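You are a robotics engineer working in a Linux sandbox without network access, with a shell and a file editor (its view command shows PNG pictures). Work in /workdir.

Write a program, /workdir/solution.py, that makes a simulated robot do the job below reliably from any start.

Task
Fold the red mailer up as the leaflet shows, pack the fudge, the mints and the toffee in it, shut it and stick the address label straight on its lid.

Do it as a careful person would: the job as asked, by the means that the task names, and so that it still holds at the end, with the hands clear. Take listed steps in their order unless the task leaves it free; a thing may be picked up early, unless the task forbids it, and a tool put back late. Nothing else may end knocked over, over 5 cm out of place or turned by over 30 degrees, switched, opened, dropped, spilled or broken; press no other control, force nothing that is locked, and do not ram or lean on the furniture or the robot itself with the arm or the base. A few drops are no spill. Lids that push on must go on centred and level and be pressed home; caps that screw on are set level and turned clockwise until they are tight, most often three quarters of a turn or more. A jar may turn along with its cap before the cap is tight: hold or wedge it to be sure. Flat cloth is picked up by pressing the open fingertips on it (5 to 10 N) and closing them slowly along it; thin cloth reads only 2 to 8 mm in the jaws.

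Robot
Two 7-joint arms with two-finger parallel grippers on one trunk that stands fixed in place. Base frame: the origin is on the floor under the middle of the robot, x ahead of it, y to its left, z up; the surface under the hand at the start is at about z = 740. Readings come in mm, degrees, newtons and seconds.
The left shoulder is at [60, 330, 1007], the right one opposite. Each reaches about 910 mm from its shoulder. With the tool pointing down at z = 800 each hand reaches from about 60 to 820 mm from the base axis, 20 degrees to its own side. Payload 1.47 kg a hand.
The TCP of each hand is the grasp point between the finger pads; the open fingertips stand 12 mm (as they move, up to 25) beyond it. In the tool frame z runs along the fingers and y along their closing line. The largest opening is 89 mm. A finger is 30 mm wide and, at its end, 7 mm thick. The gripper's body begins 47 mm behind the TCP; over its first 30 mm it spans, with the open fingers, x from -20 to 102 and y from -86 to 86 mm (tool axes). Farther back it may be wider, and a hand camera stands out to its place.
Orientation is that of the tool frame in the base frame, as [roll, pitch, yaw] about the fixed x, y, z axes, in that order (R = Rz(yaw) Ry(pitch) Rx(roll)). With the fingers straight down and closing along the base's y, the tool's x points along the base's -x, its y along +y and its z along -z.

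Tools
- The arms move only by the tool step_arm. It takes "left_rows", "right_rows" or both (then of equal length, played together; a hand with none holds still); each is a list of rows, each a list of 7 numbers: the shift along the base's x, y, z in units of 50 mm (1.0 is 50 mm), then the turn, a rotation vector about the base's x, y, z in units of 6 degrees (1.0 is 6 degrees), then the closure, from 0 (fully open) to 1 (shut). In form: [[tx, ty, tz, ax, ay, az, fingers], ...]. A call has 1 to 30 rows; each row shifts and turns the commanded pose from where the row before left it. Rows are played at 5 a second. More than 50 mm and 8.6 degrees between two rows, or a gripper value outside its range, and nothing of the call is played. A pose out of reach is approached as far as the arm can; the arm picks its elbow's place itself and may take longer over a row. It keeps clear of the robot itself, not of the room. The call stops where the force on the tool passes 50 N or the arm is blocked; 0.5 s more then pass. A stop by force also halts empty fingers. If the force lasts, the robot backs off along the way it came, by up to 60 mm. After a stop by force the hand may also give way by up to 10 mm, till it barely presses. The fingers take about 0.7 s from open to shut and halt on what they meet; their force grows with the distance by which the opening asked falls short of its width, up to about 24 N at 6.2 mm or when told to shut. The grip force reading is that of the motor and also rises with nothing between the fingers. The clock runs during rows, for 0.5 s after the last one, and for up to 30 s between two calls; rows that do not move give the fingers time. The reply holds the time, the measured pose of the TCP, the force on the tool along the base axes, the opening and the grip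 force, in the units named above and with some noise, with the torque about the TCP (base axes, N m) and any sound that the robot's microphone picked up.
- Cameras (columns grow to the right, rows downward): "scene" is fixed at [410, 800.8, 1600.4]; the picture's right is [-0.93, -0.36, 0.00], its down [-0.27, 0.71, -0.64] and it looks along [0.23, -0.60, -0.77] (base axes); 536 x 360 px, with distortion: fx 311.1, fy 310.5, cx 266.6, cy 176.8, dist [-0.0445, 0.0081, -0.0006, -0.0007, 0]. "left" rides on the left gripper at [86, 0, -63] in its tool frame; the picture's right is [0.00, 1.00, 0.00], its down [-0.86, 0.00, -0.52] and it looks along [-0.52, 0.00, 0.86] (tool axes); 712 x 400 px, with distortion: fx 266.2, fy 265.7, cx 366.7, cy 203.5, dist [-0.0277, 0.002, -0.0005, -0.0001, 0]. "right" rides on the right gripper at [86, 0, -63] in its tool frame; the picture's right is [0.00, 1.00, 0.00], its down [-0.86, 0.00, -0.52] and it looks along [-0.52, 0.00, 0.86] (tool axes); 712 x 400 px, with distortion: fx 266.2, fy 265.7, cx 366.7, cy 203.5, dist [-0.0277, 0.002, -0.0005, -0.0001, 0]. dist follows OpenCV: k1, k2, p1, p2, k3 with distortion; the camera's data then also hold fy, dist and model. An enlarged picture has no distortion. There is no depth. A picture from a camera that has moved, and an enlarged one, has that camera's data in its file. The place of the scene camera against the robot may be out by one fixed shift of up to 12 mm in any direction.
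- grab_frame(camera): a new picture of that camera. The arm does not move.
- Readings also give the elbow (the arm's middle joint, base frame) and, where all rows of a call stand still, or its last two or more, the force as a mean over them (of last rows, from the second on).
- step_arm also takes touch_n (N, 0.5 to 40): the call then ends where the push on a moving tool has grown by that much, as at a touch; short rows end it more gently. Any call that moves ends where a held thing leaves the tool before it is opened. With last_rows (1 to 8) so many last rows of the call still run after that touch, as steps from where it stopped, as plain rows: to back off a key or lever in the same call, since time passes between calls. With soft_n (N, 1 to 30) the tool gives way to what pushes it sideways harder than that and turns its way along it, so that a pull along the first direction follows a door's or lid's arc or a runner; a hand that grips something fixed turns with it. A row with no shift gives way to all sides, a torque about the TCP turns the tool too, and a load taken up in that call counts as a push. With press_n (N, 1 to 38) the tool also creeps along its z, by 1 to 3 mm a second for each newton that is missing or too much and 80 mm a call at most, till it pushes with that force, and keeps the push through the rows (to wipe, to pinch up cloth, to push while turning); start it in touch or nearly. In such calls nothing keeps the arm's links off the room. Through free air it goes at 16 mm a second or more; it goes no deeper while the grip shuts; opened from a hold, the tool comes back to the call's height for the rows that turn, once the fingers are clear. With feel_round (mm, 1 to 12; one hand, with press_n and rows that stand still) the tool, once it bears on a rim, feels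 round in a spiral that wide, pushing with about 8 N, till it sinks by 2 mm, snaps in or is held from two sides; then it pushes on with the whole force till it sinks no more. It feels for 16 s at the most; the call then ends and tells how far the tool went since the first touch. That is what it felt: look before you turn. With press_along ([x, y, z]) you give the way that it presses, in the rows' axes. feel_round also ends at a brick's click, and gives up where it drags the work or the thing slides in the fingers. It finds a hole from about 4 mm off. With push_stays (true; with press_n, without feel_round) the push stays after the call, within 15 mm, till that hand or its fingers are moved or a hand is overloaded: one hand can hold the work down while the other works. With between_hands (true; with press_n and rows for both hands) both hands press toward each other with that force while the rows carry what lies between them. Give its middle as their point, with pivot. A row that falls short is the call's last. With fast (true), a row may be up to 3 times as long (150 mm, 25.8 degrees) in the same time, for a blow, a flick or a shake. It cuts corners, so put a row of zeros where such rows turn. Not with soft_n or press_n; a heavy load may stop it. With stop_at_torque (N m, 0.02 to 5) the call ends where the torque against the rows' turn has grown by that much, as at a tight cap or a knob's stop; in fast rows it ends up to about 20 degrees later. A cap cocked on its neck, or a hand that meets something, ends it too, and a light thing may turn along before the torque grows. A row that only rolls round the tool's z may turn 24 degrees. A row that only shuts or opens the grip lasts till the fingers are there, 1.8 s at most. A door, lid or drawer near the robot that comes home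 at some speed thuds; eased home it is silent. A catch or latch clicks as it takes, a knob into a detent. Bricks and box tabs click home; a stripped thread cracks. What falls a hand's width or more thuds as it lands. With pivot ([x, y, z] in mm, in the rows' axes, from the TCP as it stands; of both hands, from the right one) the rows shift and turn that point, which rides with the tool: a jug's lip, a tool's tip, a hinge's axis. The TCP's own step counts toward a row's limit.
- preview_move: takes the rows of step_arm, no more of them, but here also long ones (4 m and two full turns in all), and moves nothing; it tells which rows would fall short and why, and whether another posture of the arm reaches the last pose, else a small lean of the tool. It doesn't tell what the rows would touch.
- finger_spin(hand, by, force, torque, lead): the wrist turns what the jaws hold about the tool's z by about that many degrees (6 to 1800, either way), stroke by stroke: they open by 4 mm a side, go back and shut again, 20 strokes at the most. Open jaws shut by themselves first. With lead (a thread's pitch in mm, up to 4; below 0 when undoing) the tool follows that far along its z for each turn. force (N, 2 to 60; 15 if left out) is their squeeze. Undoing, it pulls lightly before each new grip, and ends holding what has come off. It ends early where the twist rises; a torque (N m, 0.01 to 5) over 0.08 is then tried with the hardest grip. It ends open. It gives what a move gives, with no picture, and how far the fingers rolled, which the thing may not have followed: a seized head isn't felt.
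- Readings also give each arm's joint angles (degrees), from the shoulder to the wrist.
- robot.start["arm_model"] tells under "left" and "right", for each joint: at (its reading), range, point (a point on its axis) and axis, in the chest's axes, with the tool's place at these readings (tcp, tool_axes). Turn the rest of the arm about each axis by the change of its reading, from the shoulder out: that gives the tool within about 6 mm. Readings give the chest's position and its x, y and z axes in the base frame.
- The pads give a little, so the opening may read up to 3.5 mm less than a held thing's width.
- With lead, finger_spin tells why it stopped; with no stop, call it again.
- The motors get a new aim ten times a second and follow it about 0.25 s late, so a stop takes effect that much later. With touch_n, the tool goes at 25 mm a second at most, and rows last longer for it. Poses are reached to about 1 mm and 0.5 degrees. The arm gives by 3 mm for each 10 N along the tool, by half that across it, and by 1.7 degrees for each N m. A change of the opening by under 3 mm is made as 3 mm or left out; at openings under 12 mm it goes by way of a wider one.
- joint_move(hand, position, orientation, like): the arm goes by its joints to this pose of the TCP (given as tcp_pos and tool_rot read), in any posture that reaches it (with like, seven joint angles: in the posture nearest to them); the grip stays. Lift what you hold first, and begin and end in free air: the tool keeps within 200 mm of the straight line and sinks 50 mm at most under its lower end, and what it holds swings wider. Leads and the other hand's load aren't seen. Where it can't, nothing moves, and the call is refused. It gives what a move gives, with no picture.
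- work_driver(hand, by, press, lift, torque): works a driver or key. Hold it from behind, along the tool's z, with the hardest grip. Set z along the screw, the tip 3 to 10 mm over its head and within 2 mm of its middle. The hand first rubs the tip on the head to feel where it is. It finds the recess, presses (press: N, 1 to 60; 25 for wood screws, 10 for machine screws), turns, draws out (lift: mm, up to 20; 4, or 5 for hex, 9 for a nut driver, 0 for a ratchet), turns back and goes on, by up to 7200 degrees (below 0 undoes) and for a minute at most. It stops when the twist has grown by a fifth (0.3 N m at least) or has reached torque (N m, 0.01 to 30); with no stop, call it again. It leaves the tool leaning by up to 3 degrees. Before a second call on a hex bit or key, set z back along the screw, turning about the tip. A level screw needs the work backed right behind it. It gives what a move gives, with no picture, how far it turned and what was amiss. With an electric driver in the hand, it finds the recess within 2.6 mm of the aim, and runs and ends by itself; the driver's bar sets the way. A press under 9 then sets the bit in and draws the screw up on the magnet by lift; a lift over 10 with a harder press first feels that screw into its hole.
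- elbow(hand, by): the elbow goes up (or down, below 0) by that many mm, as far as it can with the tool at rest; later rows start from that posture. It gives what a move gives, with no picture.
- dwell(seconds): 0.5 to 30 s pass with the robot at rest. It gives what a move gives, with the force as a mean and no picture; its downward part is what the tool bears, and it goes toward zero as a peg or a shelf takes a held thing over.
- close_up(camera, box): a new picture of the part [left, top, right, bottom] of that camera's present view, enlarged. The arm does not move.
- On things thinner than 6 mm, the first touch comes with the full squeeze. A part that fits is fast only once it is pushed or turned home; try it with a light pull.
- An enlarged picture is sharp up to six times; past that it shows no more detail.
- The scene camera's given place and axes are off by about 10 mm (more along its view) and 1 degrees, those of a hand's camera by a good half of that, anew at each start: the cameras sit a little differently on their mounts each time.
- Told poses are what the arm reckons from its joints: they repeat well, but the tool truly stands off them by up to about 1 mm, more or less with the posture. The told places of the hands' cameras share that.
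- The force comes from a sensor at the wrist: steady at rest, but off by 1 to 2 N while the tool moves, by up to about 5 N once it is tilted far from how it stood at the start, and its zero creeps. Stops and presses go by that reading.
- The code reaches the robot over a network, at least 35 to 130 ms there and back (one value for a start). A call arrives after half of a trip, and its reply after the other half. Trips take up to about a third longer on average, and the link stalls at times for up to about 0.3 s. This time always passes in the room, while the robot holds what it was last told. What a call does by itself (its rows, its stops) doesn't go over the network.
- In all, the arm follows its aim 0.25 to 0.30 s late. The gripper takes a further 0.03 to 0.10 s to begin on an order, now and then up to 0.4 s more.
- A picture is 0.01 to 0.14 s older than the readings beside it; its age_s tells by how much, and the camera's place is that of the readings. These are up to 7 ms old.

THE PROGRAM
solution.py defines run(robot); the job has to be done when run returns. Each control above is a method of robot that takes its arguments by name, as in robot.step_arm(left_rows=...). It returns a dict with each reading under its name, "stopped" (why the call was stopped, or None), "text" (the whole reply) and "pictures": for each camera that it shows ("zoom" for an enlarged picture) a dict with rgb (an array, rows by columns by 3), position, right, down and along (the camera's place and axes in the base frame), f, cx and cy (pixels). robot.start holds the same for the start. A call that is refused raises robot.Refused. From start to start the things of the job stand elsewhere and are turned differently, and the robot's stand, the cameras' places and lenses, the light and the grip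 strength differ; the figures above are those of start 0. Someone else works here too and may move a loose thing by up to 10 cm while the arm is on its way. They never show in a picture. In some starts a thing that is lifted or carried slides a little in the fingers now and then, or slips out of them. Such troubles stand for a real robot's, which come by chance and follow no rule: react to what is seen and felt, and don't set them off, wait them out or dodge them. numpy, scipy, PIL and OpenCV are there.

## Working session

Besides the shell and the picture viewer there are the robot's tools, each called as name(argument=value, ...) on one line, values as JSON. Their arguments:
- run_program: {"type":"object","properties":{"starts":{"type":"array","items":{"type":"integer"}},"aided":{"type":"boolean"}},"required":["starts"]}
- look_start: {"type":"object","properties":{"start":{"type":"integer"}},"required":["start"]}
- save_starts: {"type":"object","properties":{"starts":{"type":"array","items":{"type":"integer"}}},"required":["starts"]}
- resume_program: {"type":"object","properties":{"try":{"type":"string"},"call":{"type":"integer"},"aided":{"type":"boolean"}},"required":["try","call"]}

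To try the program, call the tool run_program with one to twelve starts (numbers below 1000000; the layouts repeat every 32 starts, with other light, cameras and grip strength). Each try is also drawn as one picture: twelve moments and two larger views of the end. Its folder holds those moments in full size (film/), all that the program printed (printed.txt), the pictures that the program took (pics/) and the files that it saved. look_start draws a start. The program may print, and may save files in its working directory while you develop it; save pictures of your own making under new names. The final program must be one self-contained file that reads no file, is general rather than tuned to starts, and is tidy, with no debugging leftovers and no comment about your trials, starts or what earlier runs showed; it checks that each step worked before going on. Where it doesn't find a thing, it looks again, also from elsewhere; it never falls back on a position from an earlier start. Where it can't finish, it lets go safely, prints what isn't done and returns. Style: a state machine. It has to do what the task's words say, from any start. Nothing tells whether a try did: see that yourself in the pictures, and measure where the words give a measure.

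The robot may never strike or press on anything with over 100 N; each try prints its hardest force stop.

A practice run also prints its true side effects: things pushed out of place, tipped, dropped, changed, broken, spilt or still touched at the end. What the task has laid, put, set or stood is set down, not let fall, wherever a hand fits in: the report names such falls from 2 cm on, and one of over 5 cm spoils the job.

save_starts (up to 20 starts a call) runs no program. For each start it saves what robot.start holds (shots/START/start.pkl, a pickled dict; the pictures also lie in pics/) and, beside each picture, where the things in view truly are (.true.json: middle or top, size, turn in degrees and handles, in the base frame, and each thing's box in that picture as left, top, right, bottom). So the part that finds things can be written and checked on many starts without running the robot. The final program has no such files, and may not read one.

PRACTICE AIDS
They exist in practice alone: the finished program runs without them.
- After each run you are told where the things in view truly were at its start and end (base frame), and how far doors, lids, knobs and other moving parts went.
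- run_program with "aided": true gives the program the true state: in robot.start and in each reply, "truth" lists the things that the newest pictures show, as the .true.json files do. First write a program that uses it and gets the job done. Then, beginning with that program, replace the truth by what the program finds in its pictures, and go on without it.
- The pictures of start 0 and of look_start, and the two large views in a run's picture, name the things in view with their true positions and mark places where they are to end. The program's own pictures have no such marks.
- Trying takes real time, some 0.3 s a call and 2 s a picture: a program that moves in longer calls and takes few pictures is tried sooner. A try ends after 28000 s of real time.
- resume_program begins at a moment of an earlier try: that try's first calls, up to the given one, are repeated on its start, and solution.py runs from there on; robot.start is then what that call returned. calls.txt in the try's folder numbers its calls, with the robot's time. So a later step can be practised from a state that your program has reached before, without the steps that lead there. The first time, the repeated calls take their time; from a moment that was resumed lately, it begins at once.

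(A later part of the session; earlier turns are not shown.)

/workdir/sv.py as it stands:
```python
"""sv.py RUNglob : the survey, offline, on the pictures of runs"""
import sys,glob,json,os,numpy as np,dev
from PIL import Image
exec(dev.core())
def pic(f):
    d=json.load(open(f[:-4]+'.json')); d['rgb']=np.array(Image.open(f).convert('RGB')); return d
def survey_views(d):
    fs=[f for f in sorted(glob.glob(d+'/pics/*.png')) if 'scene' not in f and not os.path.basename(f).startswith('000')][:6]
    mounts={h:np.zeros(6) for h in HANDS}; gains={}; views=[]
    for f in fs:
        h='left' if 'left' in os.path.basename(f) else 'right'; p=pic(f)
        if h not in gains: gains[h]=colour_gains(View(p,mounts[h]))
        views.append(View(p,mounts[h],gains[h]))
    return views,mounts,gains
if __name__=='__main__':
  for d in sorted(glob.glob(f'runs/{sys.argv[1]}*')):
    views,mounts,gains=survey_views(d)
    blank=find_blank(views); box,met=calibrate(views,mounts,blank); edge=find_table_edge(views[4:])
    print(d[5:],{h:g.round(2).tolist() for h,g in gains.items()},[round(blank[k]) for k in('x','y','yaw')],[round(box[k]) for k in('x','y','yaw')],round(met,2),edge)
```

```bash
cd /workdir; d=runs/096_start306; ls $d/pics/*.png | xargs -n1 basename | sed 's/.png//' | tr '\n' ' ' | cut -c1-1500; echo; grep -n "grab" $d/calls.txt | sed -n 60,85p | cut -c1-80 | tr '\n' ';'; python3 sv2.py 096_start306
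```

```text
000_left 000_right 000_scene 002_left 003_right 006_left 007_right 009_left 010_right 019_left 020_right 023_left 024_right 030_left 031_right 033_left 034_right 037_left 038_right 041_left 042_right 048_left 049_right 052_left 063_left 066_left 067_right 076_left 077_right 087_left 088_right 097_left 098_right 118_left 119_right 121_left 122_right 131_left 132_right 141_left 142_right 158_left 159_right 176_left 177_right 198_left 199_right 205_right 227_left 228_right 252_left 253_right 278_left 283_left 284_right 316_right 320_left 321_right 325_left 336_left 340_left 341_right 346_right 356_right 366_left 367_right 369_left 379_left 383_left 384_right 400_left 401_right 417_left 418_right 439_left 440_right 442_right 450_right 456_left 457_right 461_right 465_left 466_right 468_left 469_right 471_left 472_right 476_left 477_right 482_left 483_right 485_left 486_right 488_right 494_left 495_right 497_left 498_right 500_left 501_right 506_left 507_right 511_left 512_right 514_left 515_right 519_right 523_left 524_right 526_left 527_right 529_left 530_right 535_left 536_right 538_left 539_right 541_left 542_right 544_right 550_left 551_right 553_left 554_right 557_left 558_right 562_left 563_right 567_left 568_right 570_left 571_right 573_right 579_left 580_right 583_left 584_right 586_left 587_right 591_left 592_right 596_left 597_right 599_left 600_right 602_right 608_left 609_right 612_left 613_right 615_left 616_right 620_left 621_right 625_left 626_right 628_left 629_ri

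300:300 672.5 s grab_frame;310:310 690.0 s grab_frame;319:319 707.5 s grab_frame;320:320 707.6 s grab_frame;322:322 713.5 s grab_frame;332:332 731.8 s grab_frame;336:336 742.3 s grab_frame;337:337 742.4 s grab_frame;352:352 782.9 s grab_frame;353:353 783.0 s grab_frame;368:368 824.1 s grab_frame;369:369 824.2 s grab_frame;388:388 876.4 s grab_frame;389:389 876.5 s grab_frame;391:391 881.1 s grab_frame;399:399 903.4 s grab_frame;404:404 929.2 s grab_frame;405:405 929.3 s grab_frame;409:409 940.1 s grab_frame;413:413 951.0 s grab_frame;414:414 951.0 s grab_frame;416:416 954.8 s grab_frame;417:417 954.9 s grab_frame;419:419 958.6 s grab_frame;420:420 958.7 s grab_frame;424:424 970.4 s grab_frame;096_start306 t3.3 [521, 43, -116] [520, 42, -116] met 0.93 edge [380.0, 0.01] easel ([632, 124], [1024, 600]) [None, [477, 449, 118], [627, -431, 133]] [692, -229, -75]
```

```bash
cd /workdir; python3 - <<'E'
from PIL import Image
fs=['002_left','003_right','442_right','450_right','461_right','466_right']
out=Image.new('RGB',(1424,1200))
for i,f in enumerate(fs): out.paste(Image.open(f'runs/096_start306/pics/{f}.png').convert('RGB'),(i%2*712,i//2*400))
out.save('pics/t.png')
E
sed -n 388,405p runs/096_start306/calls.txt | cut -c1-100 | tr '\n' ';'; grep -n "OVER_LABEL\|LABEL_TAKERS\|^LABEL_\|def label_pick" -A1 src/*.py | cut -c1-170 | head -30; sed -n '/def label_pick/,/^SMOOTHER/p' src/e_paths.py
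```

```text
388 876.4 s grab_frame;389 876.5 s grab_frame;390 881.0 s step_arm;391 881.1 s grab_frame;392 884.5 s step_arm;393 889.5 s joint_move;394 892.1 s step_arm;395 896.9 s step_arm;396 899.5 s step_arm;397 902.5 s step_arm;398 903.4 s step_arm;399 903.4 s grab_frame;400 907.9 s step_arm;401 917.7 s step_arm;402 922.2 s joint_move;403 929.1 s step_arm;404 929.2 s grab_frame;405 929.3 s grab_frame;src/e_paths.py:186:OVER_LABEL = at(0, -10, 190, tool(-90, 0, -20), OPEN)
src/e_paths.py-187-SMOOTHER = tool(90, 25, 10)
--
src/e_paths.py:189:LABEL_TAKERS = [tool(camera, 0, -45) @ turn(y=swing) for swing in (0, 20, -15, 35, 50) for camera in (180, 0)]
src/e_paths.py-190-
--
src/e_paths.py:192:def label_pick(axes):
src/e_paths.py-193-    """In the label's frame: the open jaws go round its free end and shut so that it bends at its first fold."""
--
src/g_job.py:673:                                   lambda label: (hand, [frame_of(label).place(OVER_LABEL, side)]))
src/g_job.py-674-        stand = frame_of(self.label)
src/g_job.py:675:        pick, lay = max(((stand.place(label_pick(axes), side), label_lay(axes, side)) for axes in LABEL_TAKERS),
src/g_job.py-676-                        key=lambda ways: min(8, self.rating(hand, ways[0], self.panels()),
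def label_pick(axes):
    """In the label's frame: the open jaws go round its free end and shut so that it bends at its first fold."""
    fold = np.array([0, -15.3, LABEL_HEIGHT])
    pinch = fold + 15 * np.array([0, -cosd(45), sind(45)])
    return [at(0, -75, 130, axes, 26), at(0, -65, LABEL_HEIGHT + 0.5, axes, 26),
            at(0, -33, LABEL_HEIGHT + 0.5, axes, 26), Pose(pinch, axes, 0.0)]


def label_lay(axes, side):
    """The hanging label meets the lid with its far end and is laid down towards the front."""
    return [at(LABEL_SPOT * side, v, LID_TOP + z, axes) for v, z in
            ((-7, 90), (-7, 64), (-13, 52), (-22, 38), (-29, 24), (-33, 14))]
```

View /workdir/pics/t.png

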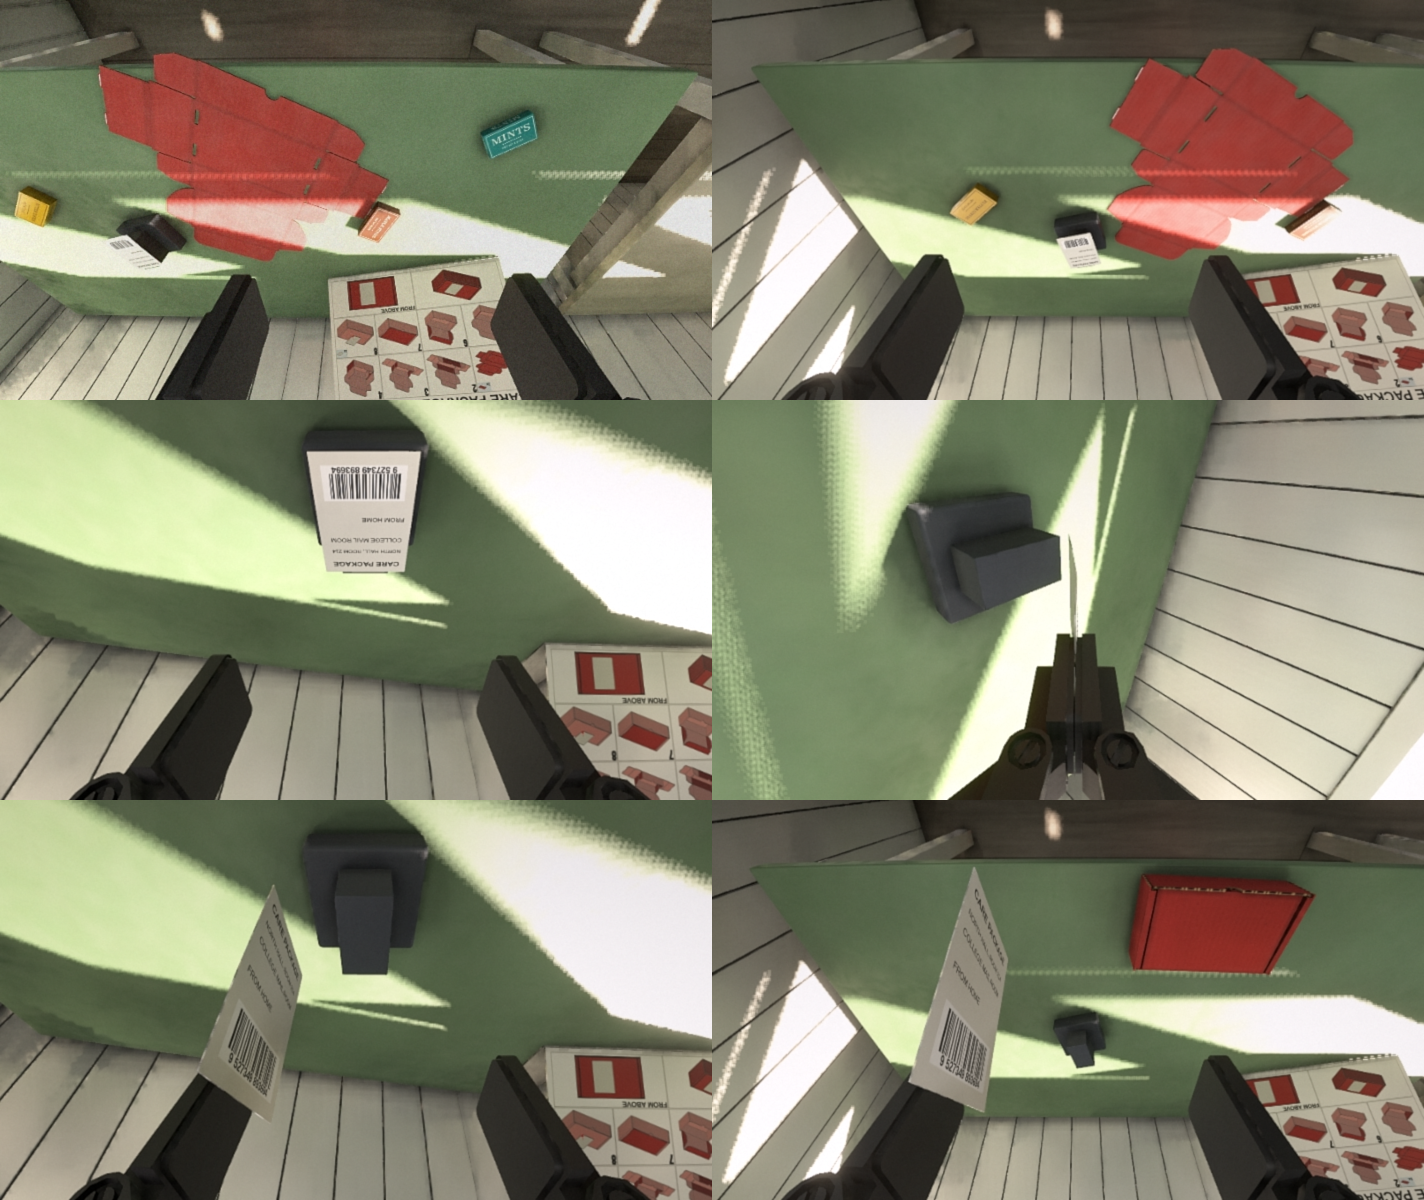

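```bash
cd /workdir && grep -n "def stick_label" -A 95 src/g_job.py
```

```text
667:    def stick_label(self):
668-        """One hand peels the label off its stand and lays it on the lid; the other presses it down."""
669-        hands = self.hands
670-        hand = LEFT if self.label["y"] > self.box["y"] else RIGHT
671-        helper, side = OTHER[hand], SIDE[hand]
672-        self.label, _ = self.hover(find_label, self.label,
673-                                   lambda label: (hand, [frame_of(label).place(OVER_LABEL, side)]))
674-        stand = frame_of(self.label)
675-        pick, lay = max(((stand.place(label_pick(axes), side), label_lay(axes, side)) for axes in LABEL_TAKERS),
676-                        key=lambda ways: min(8, self.rating(hand, ways[0], self.panels()),
677-                                             hands.ease(hand, self.of(hand, ways[1]))))
678-        whole = pick + self.of(hand, lay)
679-        hands.bring({hand: whole if hands.ease(hand, whole) > 6 else pick}, 160)
680-        if hands.move({hand: pick[1:3]}, step=5, wait=1, touch_n=6):
681-            raise Trouble("a finger has met the label's stand")
682-        hands.move({hand: pick[3]}, step=2, wait=3)
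683-        hands.move({hand: hands.by(hand, z=45)}, step=4)
684-        self.lift(hand, 40)
685-        if fit_label([self.view(hand)], self.label):
686-            raise Trouble("the label has stayed on its stand")
687-        self.watch([helper])
688-        self.start(hand, lay[:1], lay, high=165)
689-        self.follow(hand, lay[1:], step=4, wait=1)
690-        u = LABEL_SPOT * SIDE[helper]
691-        self.start(helper, [at(u + 80, 40, 130, SMOOTHER), at(u, 25, 80, SMOOTHER)])
692-        self.follow(helper, [at(u, 25, 50, SMOOTHER)], step=4, touch_n=4)
693-        hands.press(helper, 14, stay=True)
694-        self.follow(hand, [shifted(lay[-1], z=2, gap=14)], wait=3)
695-        self.follow(hand, [shifted(lay[-1], 0, -25, 14, 14), shifted(lay[-1], 0, -40, 32, 14)], step=8)
696-        self.follow(hand, [shifted(lay[-1], 150, -40, 110, 14)._replace(axes=tool(90))])
697-        for v in (30, 0, -30):
698-            hands.move({helper: [hands.by(helper, z=16), self.of(helper, at(u, v, 80, SMOOTHER))]}, wait=1)
699-            self.follow(helper, [at(u, v, 50, SMOOTHER)], step=4, touch_n=4)
700-            hands.press(helper, 14)
701-        return self.check_label
702-
703-    def check_label(self):
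704-        """A label that sticks askew can't be put right."""
705-        views = self.watch()
706-        x, y, _ = self.frame.world([LABEL_SPOT, 0, 0])
707-        seen = fit_label(views, {"x": x, "y": y, "z": LID_TOP, "yaw": self.box["yaw"]})
708-        self.labelled = bool(seen) and abs(wrap(seen["yaw"] - self.box["yaw"], 180)) < 6
709-        return None if seen and not self.labelled else self.decide
710-
711-
712-def run(robot):
713-    Job(robot).run()
```

```bash
cd /workdir && grep -n "def fit_label" -B2 -A 75 src/d_sight.py; cat sv.py
```

```text
268-
269-
270:def fit_label(views, guess):
271-    """The label near the guess, with its v pointing away from the robot; None if it isn't there."""
272-    match = Match(views, label_faces, "white", against=("table", "dark", "red"))
273-    match.weights = [cv2.morphologyEx(weight, cv2.MORPH_CLOSE, np.ones((5, 5))) for weight in match.weights]
274-    state = max(({**guess, "yaw": guess["yaw"] + yaw} for yaw in range(0, 180, 20)), key=match)
275-    state = match.climb(state, {"x": 8, "y": 8, "yaw": 8}, 2)
276-    state, met, _ = fit_edges(views, label_faces, state, {"x": 8, "y": 8, "yaw": 8, "z": 2}, "white", WHITENESS,
277-                              (5, 3, 3))
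278-    state["yaw"] = wrap(state["yaw"] + 90, 180) - 90
279-    return state if met > 0.35 and match.share(state) > 0.5 else None
280-
281-
282-def find_label(views, where):
283-    """The label, which lies on a dark stand."""
284-    white = agreed(from_above(views, ["white"], LABEL_HEIGHT))
285-    dark = agreed(from_above(views, ["dark"], 20)) * where
286-    score = (cv2.blur(white, (15, 15)) - cv2.blur(white, (41, 41))) * np.minimum(0.15, cv2.blur(dark, (31, 31)))
287-    x, y = GRID.reshape(-1, 2)[(score * where).argmax()]
288-    return fit_label(views, {"x": x, "y": y, "z": LABEL_HEIGHT, "yaw": -90})
289-
290-
291-def find_easel(views, blank, where):
292-    """The corners of the largest patch, other than the mailer, in which hardly a view shows the table.
293-
294-    Only a clear green counts, since the leaflet's paper takes on a tinge of it.
295-    """
296-    free = np.uint8(agreed(from_above(views, ["green", "sunlit", "mints", "toffee"])) > 0.3)
297-    for face in mailer_faces(blank):
298-        cv2.fillPoly(free, [np.int32((face.rim[:, 1::-1] - GRID[0, 0, ::-1]) / CELL + 0.5)], 1)
299-    patches = blobs(cv2.morphologyEx(np.uint8(where & (free == 0)), cv2.MORPH_OPEN, np.ones((9, 9))))
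300-    if not patches or len(patches[0]) * CELL ** 2 < 20000:
301-        return None
302-    return cv2.convexHull(np.float32(patches[0]))[:, 0]
"""sv.py RUNglob : the survey, offline, on the pictures of runs"""
import sys,glob,json,os,numpy as np,dev
from PIL import Image
exec(dev.core())
def pic(f):
    d=json.load(open(f[:-4]+'.json')); d['rgb']=np.array(Image.open(f).convert('RGB')); return d
def survey_views(d):
    fs=[f for f in sorted(glob.glob(d+'/pics/*.png')) if 'scene' not in f and not os.path.basename(f).startswith('000')][:6]
    mounts={h:np.zeros(6) for h in HANDS}; gains={}; views=[]
    for f in fs:
        h='left' if 'left' in os.path.basename(f) else 'right'; p=pic(f)
        if h not in gains: gains[h]=colour_gains(View(p,mounts[h]))
        views.append(View(p,mounts[h],gains[h]))
    return views,mounts,gains
if __name__=='__main__':
  for d in sorted(glob.glob(f'runs/{sys.argv[1]}*')):
    views,mounts,gains=survey_views(d)
    blank=find_blank(views); box,met=calibrate(views,mounts,blank); edge=find_table_edge(views[4:])
    print(d[5:],{h:g.round(2).tolist() for h,g in gains.items()},[round(blank[k]) for k in('x','y','yaw')],[round(box[k]) for k in('x','y','yaw')],round(met,2),edge)
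```

```bash
cd /workdir && ls runs/096_start306/pics | tail -150 | head -120 | tr '\n' ' '; sed -n 385,410p runs/096_start306/calls.txt | cut -c1-200; cat runs/096_start306/printed.txt | head -30; ls runs/096_start306
```

```text
612_left.json 612_left.png 613_right.json 613_right.png 615_left.json 615_left.png 616_right.json 616_right.png 620_left.json 620_left.png 621_right.json 621_right.png 625_left.json 625_left.png 626_right.json 626_right.png 628_left.json 628_left.png 629_right.json 629_right.png 631_right.json 631_right.png 637_left.json 637_left.png 638_right.json 638_right.png 640_left.json 640_left.png 641_right.json 641_right.png 644_left.json 644_left.png 645_right.json 645_right.png 651_left.json 651_left.png 652_right.json 652_right.png 654_left.json 654_left.png 655_right.json 655_right.png 657_left.json 657_left.png 658_right.json 658_right.png 660_right.json 660_right.png 666_left.json 666_left.png 667_right.json 667_right.png 669_left.json 669_left.png 670_right.json 670_right.png 672_left.json 672_left.png 673_right.json 673_right.png 678_left.json 678_left.png 679_right.json 679_right.png 683_left.json 683_left.png 684_right.json 684_right.png 686_left.json 686_left.png 687_right.json 687_right.png 691_right.json 691_right.png 695_left.json 695_left.png 696_right.json 696_right.png 698_left.json 698_left.png 699_right.json 699_right.png 701_left.json 701_left.png 702_right.json 702_right.png 706_left.json 706_left.png 707_right.json 707_right.png 712_left.json 712_left.png 713_right.json 713_right.png 715_left.json 715_left.png 716_right.json 716_right.png 720_right.json 720_right.png 724_left.json 724_left.png 725_right.json 725_right.png 727_left.json 727_left.png 728_right.json 728_right.png 730_left.json 730_left.png 731_right.json 731_right.png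 737_left.json 737_left.png 738_right.json 738_right.png 742_left.json 742_left.png 743_right.json 743_right.png 385 869.2 s step_arm
386 871.8 s step_arm
387 876.4 s step_arm
388 876.4 s grab_frame
389 876.5 s grab_frame
390 881.0 s step_arm
391 881.1 s grab_frame
392 884.5 s step_arm
393 889.5 s joint_move
394 892.1 s step_arm
395 896.9 s step_arm
396 899.5 s step_arm
397 902.5 s step_arm
398 903.4 s step_arm
399 903.4 s grab_frame
400 907.9 s step_arm
401 917.7 s step_arm
402 922.2 s joint_move
403 929.1 s step_arm
404 929.2 s grab_frame
405 929.3 s grab_frame
406 931.1 s step_arm
407 937.2 s joint_move
408 940.0 s step_arm
409 940.1 s grab_frame
410 942.1 s step_arm
survey: a sweet or the label isn't to be seen
stick_label: the label has stayed on its stand
stick_label: a thing isn't to be found
stick_label: a thing isn't to be found
stick_label: a thing isn't to be found
stick_label: a thing isn't to be found
stick_label: a thing isn't to be found
stick_label: a thing isn't to be found
stick_label: a thing isn't to be found
stick_label: a thing isn't to be found
stick_label: a thing isn't to be found
stick_label: a thing isn't to be found
stick_label: a thing isn't to be found
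Not done: stick on the label
calls.txt
film
film.png
pics
printed.txt
solution.py
```

```bash
cd /workdir && sed -n 1,270p src/d_sight.py
```

```text
# ------------------------------------------------------------------ sight

# Ranges of hue, saturation and value. Things may lie in deep shade, in full sun or under a glare.
COLOURS = {
    "red": [((-15, 13), (0.38, 1), (0.15, 1)), ((-10, 11), (0.12, 0.38), (0.85, 1))],
    "fudge": [((14, 33), (0.3, 1), (0.15, 0.97)), ((12, 33), (0.6, 1), (0.05, 0.2)),
              ((11, 28), (0.19, 0.38), (0.4, 0.9))],
    "toffee": [((35, 63), (0.25, 1), (0.8, 1)), ((35, 60), (0.45, 1), (0.12, 1))],
    "mints": [((152, 200), (0.22, 1), (0.2, 1)), ((145, 200), (0.45, 1), (0.07, 0.3))],
    "table": [((66, 140), (0.11, 0.55), (0.1, 1))],
    "green": [((66, 140), (0.14, 0.55), (0.1, 1))],
    "white": [((-90, 270), (0, 0.17), (0.45, 1))],
    "dark": [((-90, 270), (0, 0.4), (0, 0.33))],
    "sunlit": [((57, 140), (0.05, 0.55), (0.9, 1))],
}
REDNESS, WHITENESS = (1, -1, 0), (0, 0, 1)
TABLE_COLOUR = np.array([0.85, 1, 0.75])


class View:
    """A picture of a hand's camera.

    `mount` corrects the camera's told place (mm) and axes (degrees), and `gains` its colour cast.
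    """

    def __init__(self, picture, mount, gains=(1, 1, 1)):
        self.picture, self.mount = picture, mount
        self.rgb = np.dstack([np.interp(np.asarray(picture["rgb"])[..., k], [0, 215, 255],
                                        [0, 215 * gain, 255 * max(1, gain)]).clip(0, 255)
                              for k, gain in enumerate(gains)]).astype(np.float32)
        self.hsv = cv2.cvtColor(cv2.GaussianBlur(self.rgb, (3, 3), 0.6) / 255, cv2.COLOR_RGB2HSV)
        self.hsv[..., 0] = (self.hsv[..., 0] + 90) % 360 - 90
        self.told = np.array([picture[axis] for axis in ("right", "down", "along")], float).T

    def position(self):
        return np.asarray(self.picture["position"], float) + self.told @ self.mount[:3]

    def project(self, points):
        picture = self.picture
        rays = (points - self.position()) @ (self.told @ turn(*self.mount[3:]))
        x, y = np.clip(np.moveaxis(rays[..., :2] / np.maximum(rays[..., 2:], 1), -1, 0), -2.2, 2.2)
        k1, k2, p1, p2, k3 = picture.get("dist", np.zeros(5))
        r2 = x * x + y * y
        scale = 1 + r2 * (k1 + r2 * (k2 + r2 * k3))
        return np.stack([picture["cx"] + picture["f"] * (x * scale + 2 * p1 * x * y + p2 * (r2 + 2 * x * x)),
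                         picture["cy"] + picture.get("fy", picture["f"])
                         * (y * scale + p1 * (r2 + 2 * y * y) + 2 * p2 * x * y)], -1)

    def mask(self, colour):
        ranges = np.array(COLOURS[colour], float).transpose(0, 2, 1)
        return np.max([cv2.inRange(self.hsv, low, high * 1.001) for low, high in ranges], 0).astype(np.float32) / 255

    def rims(self, faces):
        """The rim of each face in the picture, on the side of the card that the camera sees."""
        position = self.position()
        rims = [face.rim + face.skin * np.sign(face.skin @ (position - face.rim[0])) for face in faces]
        return np.split(self.project(np.vstack(rims)), np.cumsum([len(rim) for rim in rims])[:-1])

    def silhouette(self, rims):
        image = np.zeros(self.rgb.shape[:2], np.uint8)
        for rim in rims:
            cv2.fillPoly(image, [np.int32(rim * 16)], 1, shift=4)
        return image

    def edges(self, faces, colour, tint, reach):
        """Points of the shape's silhouette, their outward normals and the picture's edge next to each."""
        rims = self.rims(faces)
        inside, pixels = self.silhouette(rims).astype(np.float32), np.vstack(rims)
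        tangents = np.vstack([np.roll(rim, -1, 0) - np.roll(rim, 1, 0) for rim in rims])
        normals = tangents[:, ::-1] * [1, -1] / np.maximum(np.linalg.norm(tangents, axis=1), 1e-6)[:, None]
        sides = sample(inside, pixels[:, None] + normals[:, None] * np.array([-3, -1.5, 1.5, 3])[:, None], np.nan)
        outward = sides @ [1, 1, -1, -1]
        chosen = np.flatnonzero(np.abs(outward) > 1.6)
        if not len(chosen):
            return chosen, normals[:0], pixels[:0], np.zeros(0, bool)
        pixels, normals = pixels[chosen], normals[chosen] * np.sign(outward[chosen])[:, None]
        steps = np.arange(-reach - 2, reach + 2.1, 0.5)
        lines = pixels[:, None] + normals[:, None] * steps[:, None]
        level = sample(self.rgb @ np.float32(tint), lines, np.nan)
        within = sample(self.mask(colour), lines)
        drop = np.nan_to_num(level[:, 2:-6] + level[:, 3:-5] - level[:, 5:-3] - level[:, 6:-2])
        steps = steps[4:-4]
        best = (drop * (within[:, :-8] - within[:, 8:] > 0.5) / (1 + (steps / reach) ** 2)).argmax(1)
        near = np.maximum(drop, 0) ** 2 * (np.abs(steps - steps[best, None]) < 1.1)
        found = (drop[np.arange(len(best)), best] > 25) & (best > 0) & (best < len(steps) - 1)
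        return chosen, normals, pixels + normals * (near @ steps / (near.sum(1) + 1e-9))[:, None], found


def sample(image, pixels, beyond=0.0):
    return cv2.remap(image, pixels.astype(np.float32), None, cv2.INTER_LINEAR, borderValue=beyond)


def fit_edges(views, faces_of, state, spreads, colour="red", tint=REDNESS, reaches=(10, 6, 4, 3, 3)):
    """Adjust the named values of a state, each known to about its spread, till the shape's silhouette lies on
    the edges in the views. Also tells how much of the silhouette was met, and how well each value is known."""
    names, spread = list(spreads), np.array(list(spreads.values()), float)
    start = np.array([state[name] for name in names], float)
    values = start.copy()

    def misses(trial):
        faces = faces_of({**state, **dict(zip(names, trial))})
        return np.concatenate([((np.vstack(view.rims(faces))[chosen] - edge) * normals).sum(1)[found]
                               for view, (chosen, normals, edge, found) in zip(views, edges)])

    for reach in reaches:
        edges = [view.edges(faces_of({**state, **dict(zip(names, values))}), colour, tint, reach) for view in views]
        miss = misses(values)
        slopes = np.array([misses(values + 0.05 * unit) - miss for unit in np.eye(len(names))]).T / 0.05
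        change = np.zeros(len(names))
        for _ in range(5):
            weighted = slopes.T / (1 + ((miss + slopes @ change) / (0.25 * reach)) ** 2)
            normal = weighted @ slopes + np.diag(4 / spread ** 2)
            change = -np.linalg.solve(normal, weighted @ miss + 4 * (values - start) / spread ** 2)
        values += change
    met = np.sum(np.abs(misses(values)) < 1.5) / max(30, sum(len(edge[0]) for edge in edges))
    doubt = dict(zip(names, 2 * np.sqrt(np.diag(np.linalg.inv(normal)))))
    return {**state, **dict(zip(names, values))}, met, doubt


class Match:
    """Tells how well a shape covers what has its colour in some views while it leaves the table free."""

    def __init__(self, views, faces_of, colour, against=("table",), otherwise=0.15):
        self.views, self.faces_of = views, faces_of
        self.weights = [(1 + otherwise) * view.mask(colour) - otherwise
                        - (1 - otherwise) * sum(view.mask(other) for other in against) for view in views]

    def __call__(self, state):
        faces = self.faces_of(state)
        return sum(cv2.sumElems(cv2.multiply(weight, view.silhouette(view.rims(faces)), dtype=cv2.CV_32F))[0]
                   for view, weight in zip(self.views, self.weights))

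    def share(self, state):
        """The score for each pixel of the shape that is in view, 1 at best."""
        faces = self.faces_of(state)
        return self(state) / max(150, sum(int(view.silhouette(view.rims(faces)).sum()) for view in self.views))

    def climb(self, state, steps, halvings=3, gain=0):
        """Step the named values up and down, ever more finely, as long as the score grows by the gain."""
        best = self(state)
        for scale in 0.5 ** np.arange(halvings + 1):
            for _ in range(12):
                before = best
                for name, step in steps.items():
                    for trial in ({**state, name: state[name] + sign * step * scale} for sign in (1, -1)):
                        score = self(trial)
                        if score > best + gain * scale:
                            state, best = trial, score
                            break
                if best == before:
                    break
        return state


CELL = 4.0
GRID = np.stack(np.meshgrid(np.arange(180, 1080, CELL), np.arange(-720, 720, CELL), indexing="ij"), -1)


def from_above(views, colours, height=0.0):
    """For each view, a map of where it shows these colours at this height; NaN where it doesn't see."""
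    points = np.dstack([GRID, np.full(GRID.shape[:2], TABLE + height)])
    return np.array([sample(sum(view.mask(colour) for colour in colours), view.project(points), np.nan)
                     for view in views])


def colour_gains(view):
    """The gains that give the table its usual colour in this camera's pictures."""
    points = np.dstack([GRID, np.full(GRID.shape[:2], TABLE)])[(GRID[:, 0, 0] > 420) & (GRID[:, 0, 0] < 850)]
    colours = sample(view.rgb, view.project(points)).reshape(-1, 3)
    colours = colours[(colours.min(1) > 25) & (colours.max(1) < 235) & (colours[:, 0] < 1.2 * colours[:, 1])]
    if len(colours) < 500:
        return np.ones(3)
    return np.clip(TABLE_COLOUR / np.median(colours / colours[:, 1:2], 0), 0.7, 1.5)


def agreed(maps):
    """The share of the views of each cell that show the colour there."""
    return np.nansum(maps, 0) / np.maximum(1, np.isfinite(maps).sum(0))


def blobs(mask):
    """The points of each patch of a map, the largest first."""
    count, labels = cv2.connectedComponents(cv2.morphologyEx(np.uint8(mask), cv2.MORPH_OPEN, np.ones((2, 2))))
    return sorted((GRID[labels == k] for k in range(1, count)), key=len, reverse=True)


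def find_blank(views):
    """The flat mailer, from the largest red patch on the table."""
    patches = blobs(agreed(from_above(views, ["red"], CARD)) > 0.45)
    if not patches or len(patches[0]) * CELL ** 2 < 50000:
        return None
    match, flat = Match(views, mailer_faces, "red"), dict.fromkeys(CREASES, 0.0)

    def turned(yaw):
        x, y, _ = Frame(*patches[0].mean(0), yaw).world([0, -62, 0])
        return {**flat, "x": x, "y": y, "yaw": yaw}

    rough = [match.climb(turned(yaw), {"x": 24, "y": 24, "yaw": 10}, 0) for yaw in range(-180, 180, 30)]
    return match.climb(max(rough, key=match), {"x": 12, "y": 12, "yaw": 4}, 2)


def fit_mailer(views, state, choices):
    """The mailer near where it was, and how much of its outline the views bear out.

    Each of the choices lists the settings that some creases may have by now.
    """
    match = Match(views, mailer_faces, "red", otherwise=0.7)
    for step in (16, 4):
        for settings in choices:
            likely = sorted(({**state, **setting} for setting in settings), key=match)[-3:]
            state = max((match.climb(trial, dict.fromkeys(settings[0], 8), 1, 60) for trial in likely), key=match)
        state = match.climb(state, {"x": step, "y": step, "yaw": step / 2.5}, 2)
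    changed = [crease for settings in choices for crease in settings[0]]
    spreads = {"x": 8, "y": 8, "yaw": 4, **{crease: 6 if crease in changed else 3 for crease in CREASES}}
    return fit_edges(views, mailer_faces, state, spreads)[:2]


def calibrate(views, mounts, blank):
    """Find how the cameras truly sit on the hands, from views of the flat mailer from several sides."""
    names = [(hand, k) for hand in HANDS for k in range(6)]

    def faces_of(state):
        for hand, k in names:
            mounts[hand][k] = state[hand, k]
        return mailer_faces(state)

    state = {**blank, **dict.fromkeys(names, 0.0)}
    spreads = {"x": 20, "y": 20, "yaw": 5, **{(hand, k): 8 if k < 3 else 1 for hand, k in names}}
    state, met, _ = fit_edges(views, faces_of, state, spreads, reaches=(16, 12, 8, 5, 3, 3, 2))
    faces_of(state)
    return {name: state[name] for name in blank}, met


def find_table_edge(views):
    """The table's near edge as x = a + b y, from views that look back over it."""
    top = agreed(from_above(views, ["table", "sunlit", "red"])).clip(0, 1)
    columns = np.abs(GRID[0, :, 1]) < 330
    rise = np.maximum(0, top[3:] + top[2:-1] - top[1:-2] - top[:-3])[:100, columns]
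    xs, ys = GRID[1:101, 0, 0] + CELL / 2, GRID[0, columns, 1]
    lines = np.stack(np.meshgrid(np.arange(xs[0], xs[-1]), np.arange(-0.15, 0.15, 0.004)), -1).reshape(-1, 2)
    rows = (lines[:, :1] + lines[:, 1:] * ys - xs[0]) / CELL
    cells = np.dstack([np.broadcast_to(np.arange(len(ys)), rows.shape), rows])
    scores = sample(rise.astype(np.float32), cells).mean(1)
    return lines[scores.argmax()] if scores.max() > 0.4 else None


def on_table(edge):
    depth = GRID[..., 0] - edge[0] - edge[1] * GRID[..., 1]
    return (depth > 5) & (depth < 640) & (np.abs(GRID[..., 1]) < 600)


def near(state, reach):
    return np.hypot(GRID[..., 0] - state["x"], GRID[..., 1] - state["y"]) < reach


def find_sweet(views, name, where):
    """A sweet, from the patches of its colour in the given part of the table; None if it isn't there."""
    match = Match(views, lambda state: block_faces(state, SWEETS[name]), name)
    shown = cv2.blur(agreed(from_above(views, [name], SWEETS[name][2] - 4)), (3, 3))
    found = []
    for patch in blobs((shown > 0.35) & where)[:4]:
        if len(patch) * CELL ** 2 > 600:
            guesses = [dict(zip("xy", patch.mean(0)), yaw=yaw) for yaw in range(0, 180, 20)]
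            state = match.climb(max(guesses, key=match), {"x": 6, "y": 6, "yaw": 8})
            if match.share(state) > 0.2 and where[near(state, 12)].mean() > 0.7:
                found.append(state)
    return max(found, key=match, default=None)


def fit_label(views, guess):
```

```bash
cd /workdir && sed -n 1,330p src/g_job.py
```

```text
# ------------------------------------------------------------------ the job

def either(crease, low, high):
    """The settings that a crease may have."""
    return [{crease: float(angle)} for angle in range(low, high + 1, 10)]


def wall_settings(wall):
    """The same for the front or back wall, whose ears splay out when it is folded far over."""
    return [{**setting, **{f"{hand} {wall} ear": ear for hand in HANDS}}
            for setting in either(wall, 0, 110) for ear in (0.0, -20.0, -40.0)]


class Cell:
    """What is known about the things on the table, and the looks and small moves that all steps share."""

    def __init__(self, robot):
        self.robot, self.hands = robot, Hands(robot)
        self.mounts, self.gains = {hand: np.zeros(6) for hand in HANDS}, {}
        self.box = self.edge = self.easel = self.label = None
        self.sweets, self.packed, self.unsure = {}, [], []

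    # ---- what is where

    @property
    def frame(self):
        return frame_of(self.box)

    def of(self, hand, poses):
        """Poses of the mailer's frame for this hand."""
        return self.frame.place(poses, SIDE[hand])

    def edge_v(self):
        """Where the table's edge runs in the mailer's frame."""
        return self.edge[0] + self.edge[1] * self.box["y"] - self.box["x"]

    def within(self, state):
        """Where a thing lies in the mailer's frame."""
        return self.frame.local(frame_of(state).origin)[:2]

    def inside(self, state):
        return (np.abs(self.within(state)) < [85, 40]).all()

    def fixed(self):
        return ([Obstacle(self.easel, 275, 0.25)] if self.easel is not None else []) + (
            [block(self.label, STAND)] if self.label else [])

    def loose(self, but=None):
        return [block(state, SWEETS[name]) for name, state in self.sweets.items() if name not in self.packed + [but]]

    def panels(self):
        return [Obstacle(np.vstack([face.rim + 2 * face.skin, face.rim - 2 * face.skin])[:, :2],
                         face.rim[:, 2].max() - TABLE) for face in mailer_faces(self.box)]

    def open_table(self):
        where = on_table(self.edge)
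        if self.easel is not None:
            where &= Obstacle(self.easel, 275).distances(np.dstack([GRID, np.zeros(GRID.shape[:2])])) > 10
        return where

    # ---- looking

    def view(self, hand):
        picture = self.robot.grab_frame(camera=hand)["pictures"][hand]
        if hand not in self.gains:
            self.gains[hand] = colour_gains(View(picture, self.mounts[hand]))
        return View(picture, self.mounts[hand], self.gains[hand])

    def look(self, poses, high=130):
        self.hands.bring({hand: [pose] for hand, pose in poses.items()}, high)
        return [self.view(hand) for hand in poses]

    def look_round(self, poses):
        return [view for pose in poses
                for view in self.look({hand: ROOM.place(pose, SIDE[hand]) for hand in HANDS}, 290)]

    def watch(self, hands=HANDS, glance=()):
        """Look at the mailer again: it may have been moved, and the creases that were worked on have changed."""
        glances = [self.view(hand) for hand in glance]
        for pose in (WATCH, WATCH_HIGH, None):
            if pose:
                middle = square(*self.frame.world([0, 40, 0])[:2] - [40, 0])
                views = self.look({hand: middle.place(pose, SIDE[hand]) for hand in hands})
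            elif hands == HANDS:
                views = self.look_round(SURVEY[1:])
            box, met = fit_mailer(views + glances * (pose is WATCH), self.box, self.unsure)
            if met > 0.45:
                moved, self.box = self.frame.offset(frame_of(box))[0], box
                if moved < 60 or not pose:
                    self.unsure = []
                    return views
        raise Trouble("the mailer isn't where it was")

    def find_things(self, views):
        where = self.open_table()
        for name in SWEETS:
            found = name not in self.packed and find_sweet(views, name, where)
            if found:
                self.sweets[name] = found
        self.label = find_label(views, where) or self.label
        return self.label and len(self.sweets) == len(SWEETS)

    def hover(self, find, state, plan):
        """Look at a thing from where its plan starts, till it is found to lie where the plan expects it."""
        from_afar = None
        for _ in range(4):
            hand, poses = plan(state)
            self.hands.bring({hand: poses}, self.clear_height(hand, poses[0]))
            seen = find([self.view(hand)], near(state, 170) & self.open_table()) or from_afar
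            if not seen:
                seen = from_afar = find(self.look_round(SURVEY + SEARCH), self.open_table())
                if not seen:
                    break
            elif math.hypot(seen["x"] - state["x"], seen["y"] - state["y"]) < 25:
                return seen, hand
            state = seen
        raise Trouble("a thing isn't to be found")

    # ---- choosing

    def rating(self, hand, poses, obstacles):
        return min(self.hands.ease(hand, poses), room(swept(poses), obstacles))

    def clear_height(self, hand, goal):
        """How high the hand has to go on its way to this pose."""
        obstacles = self.panels() + self.fixed()
        return next((high for high in (130, 170, 220)
                     if room(swept(over(self.hands.aim[hand], goal, high)[:2]), obstacles) > 20), 270)

    def worker(self, work, support=None):
        """The hand that has more room for this work while the other one gives that support."""
        def rated(hand):
            ratings = [self.rating(hand, self.of(hand, work), self.fixed())]
            if support:
                ratings.append(self.rating(OTHER[hand], self.of(OTHER[hand], support), self.fixed()))
            return sorted(ratings)

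        return max((RIGHT, LEFT), key=rated)

    # ---- small moves

    def follow(self, hand, poses, **options):
        return self.hands.move({hand: self.of(hand, poses)}, **options)

    def start(self, hand, poses, then=(), high=130):
        """Go to the first of the poses and on through the others, in a posture that also suits what follows."""
        self.hands.bring({hand: self.of(hand, [*poses, *then])}, high)
        if poses[1:]:
            self.follow(hand, poses[1:])

    def lift(self, hand, height=60):
        self.hands.move({hand: self.hands.by(hand, z=height)})

    def drag(self, ways, force):
        """Press the fingertips on what lies under them and take it along; then make up for the arms' give."""
        hands = self.hands
        hands.move({hand: hands.by(hand, z=-12) for hand in ways}, step=4, touch_n=2)
        pressing = {"press_n": force, "press_along": [0, 0, -1]}
        hands.move({hand: hands.aim[hand] for hand in ways}, wait=5, **pressing)

        def level(hand, pose):
            return shifted(pose, z=hands.aim[hand].tip[2] - pose.tip[2])

        hands.move({hand: [level(hand, pose) for pose in way] for hand, way in ways.items()},
                   step=12, twist=3, wait=1, **pressing)
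        lags = {hand: np.clip(way[-1].tip - hands.measured(hand).tip, -6, 6)[:2] for hand, way in ways.items()}
        hands.move({hand: level(hand, shifted(way[-1], *lags[hand])) for hand, way in ways.items()}, wait=1, **pressing)
        hands.move({hand: hands.by(hand, z=60) for hand in ways})

    def overfold(self, hand, end, first, target):
        """Fold a wall down by steps till it is so far over that it will spring back to upright."""
        angle = first
        for _ in range(9):
            self.follow(hand, [overfold(end, angle)], step=4, wait=1)
            reached = overfold_angle(end, self.frame.local(self.hands.measured(hand).tip))
            force = self.hands.force(hand)[2]
            if reached > target - 1 or force > 39:
                return
            angle += min(12, 1.3 * (target - reached), 0.9 * (44 - force))

    def grip(self, hand, astride, shut, high):
        """Take hold of an upright panel."""
        self.start(hand, astride[:1], astride, high)
        if self.follow(hand, astride[1:], touch_n=9):
            raise Trouble("a finger has landed on the card")
        self.follow(hand, [shut], step=1, wait=3)
        if not 1 < self.hands.gap(hand) < 9:
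            raise Trouble("the fingers haven't got the card")

    def fold(self, hand, approach, fold, leave):
        self.start(hand, approach, fold + leave)
        self.follow(hand, fold, step=12, wait=2)
        self.follow(hand, leave, step=20)

    def sweet_finder(self, name):
        """A search for this sweet that notes where it was last seen."""
        def find(views, where):
            seen = find_sweet(views, name, where)
            self.sweets[name] = seen or self.sweets[name]
            return seen

        return find

    def slide_aside(self, name, busy):
        """Slide a sweet to where it is out of the way and can be gripped."""
        size = SWEETS[name]

        def way(state):
            goal = parking_place(state, size, busy, self.loose(name) + self.panels(), self.fixed(), self.edge)
            return slide_way(state, goal), goal

        def plan(state):
            poses = way(state)[0]
            return (LEFT if state["y"] > self.box["y"] else RIGHT), [shifted(poses[0], gap=OPEN)] + poses

        state, hand = self.hover(self.sweet_finder(name), self.sweets[name], plan)
        if self.inside(state):
            return
        poses, goal = way(state)
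        self.hands.move({hand: [poses[0], shifted(poses[1], z=40)]})
        self.hands.move({hand: shifted(poses[1], z=4)}, step=5, touch_n=4)
        self.drag({hand: poses[2:3]}, 4)
        self.hands.move({hand: shifted(poses[3], gap=OPEN)}, wait=1)
        self.sweets[name] = find_sweet([self.view(hand)], name, near(goal, 260) & self.open_table()) or goal

    def retreat(self):
        """Set down a sweet or let go of the card, and draw the hands back along their fingers.

        A hand that pinches the mailer keeps it in place till the other one is clear.
        """
        hands = self.hands
        hands.wary = True
        for hand in sorted(HANDS, key=lambda hand: hands.gap(hand) < 6):
            hands.resync(hand)
            gap, squeezing = hands.gap(hand), hands.gap(hand) > hands.aim[hand].gap + 1
            if squeezing and gap > 40 and hands.aim[hand].gap < 1:
                hands.move({hand: hands.by(hand, z=TABLE + 3 - hands.aim[hand].tip[2])}, step=5, touch_n=4)
            if squeezing or 6 < gap < 26:
                hands.jaws(hand, min(OPEN, max(26, gap + 8)), wait=3)
            if hands.aim[hand].tip[2] < TABLE + 200:
                hands.move({hand: hands.by(hand, *(-90 * hands.aim[hand].axes[:, 2]))}, exact=False, touch_n=15)


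class Job(Cell):
    """A state machine. `decide` checks what has been achieved and names the step that is due."""

    def __init__(self, robot):
        super().__init__(robot)
        self.places, self.labelled = None, False
        self.done, self.visits = set(), Counter()

    def run(self):
        state = self.decide
        while state:
            try:
                state = state()
            except (Trouble, self.robot.Refused, ValueError, cv2.error) as trouble:
                print(f"{state.__name__}: {trouble}")
                self.visits["trouble"] += 1
                state = self.recover if self.visits["trouble"] < 16 else None
        self.finish()

    def goals(self):
        """What is to be done, in its order: the words for it, whether it holds, and the step towards it."""
        def folded(part, least):
            return all(self.box[crease] > least for crease in CREASES if crease.endswith(part))

        return (("find the things", lambda: self.places, self.survey),
                ("raise the back wall", lambda: folded("back", 76), self.raise_back),
                ("raise the front wall", lambda: folded("front", 76), self.raise_front),
                ("fold the ears", lambda: folded("ear", 40), self.fold_ears),
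                ("fold the side walls", lambda: folded("outer", 80), self.fold_side),
                ("pack the sweets", lambda: len(self.packed) == len(SWEETS), self.pack),
                ("fold the wings", lambda: folded("wing", 70), self.fold_wing),
                ("shut the lid", lambda: folded("lid", 85), self.shut_lid),
                ("stick on the label", lambda: self.labelled, self.stick_label))

    def decide(self):
        self.hands.wary = False
        for goal, holds, step in self.goals():
            if goal not in self.done and not holds():
                self.visits[goal] += 1
                return step if self.visits[goal] <= 12 else None
            self.done.add(goal)
        return None

    def check(self):
        self.watch()
        return self.decide

    def recover(self):
        self.retreat()
        return self.check if self.places else self.decide

    def finish(self):
        try:
            self.retreat()
            self.hands.bring({hand: [ROOM.place(REST, SIDE[hand])] for hand in HANDS}, 270)
        except (Trouble, self.robot.Refused) as trouble:
            print(f"finish: {trouble}")
        left = [goal for goal, _, _ in self.goals() if goal not in self.done]
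        print("Not done: " + ", ".join(left) if left else "The mailer is packed, shut and labelled.")

    # ---- getting ready

    def survey(self):
        """A second survey starts afresh and takes in more views."""
        self.mounts = {hand: np.zeros(6) for hand in HANDS}
        views = self.look_round(SURVEY + SEARCH if self.visits["trouble"] else SURVEY)
        blank = find_blank(views)
        if blank is None:
            raise Trouble("no flat mailer is to be seen")
        self.box, met = calibrate(views, self.mounts, blank)
        self.edge = find_table_edge(views[4:])
        if met < 0.4 or self.edge is None:
            raise Trouble("the mailer or the table's edge can't be made out")
        self.easel = find_easel(views, self.box, on_table(self.edge))
        if not self.find_things(views) and not self.find_things(views + self.look_round(SEARCH)):
            raise Trouble("a sweet or the label isn't to be seen")
        self.places = work_places(self.edge, self.fixed())
        return self.decide

    def in_place(self):
        shift, angle = self.frame.offset(self.places[0])
        return shift < 14 and angle < 2.5 and -6 < self.edge_v() - OVERHANG < 4

    def clear_table(self):
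        """Slide the sweets out of the way of the blank and of the hands."""
        first, second = self.places
        route = drag_route(self.box, first, self.edge, self.fixed(), self.loose())
```

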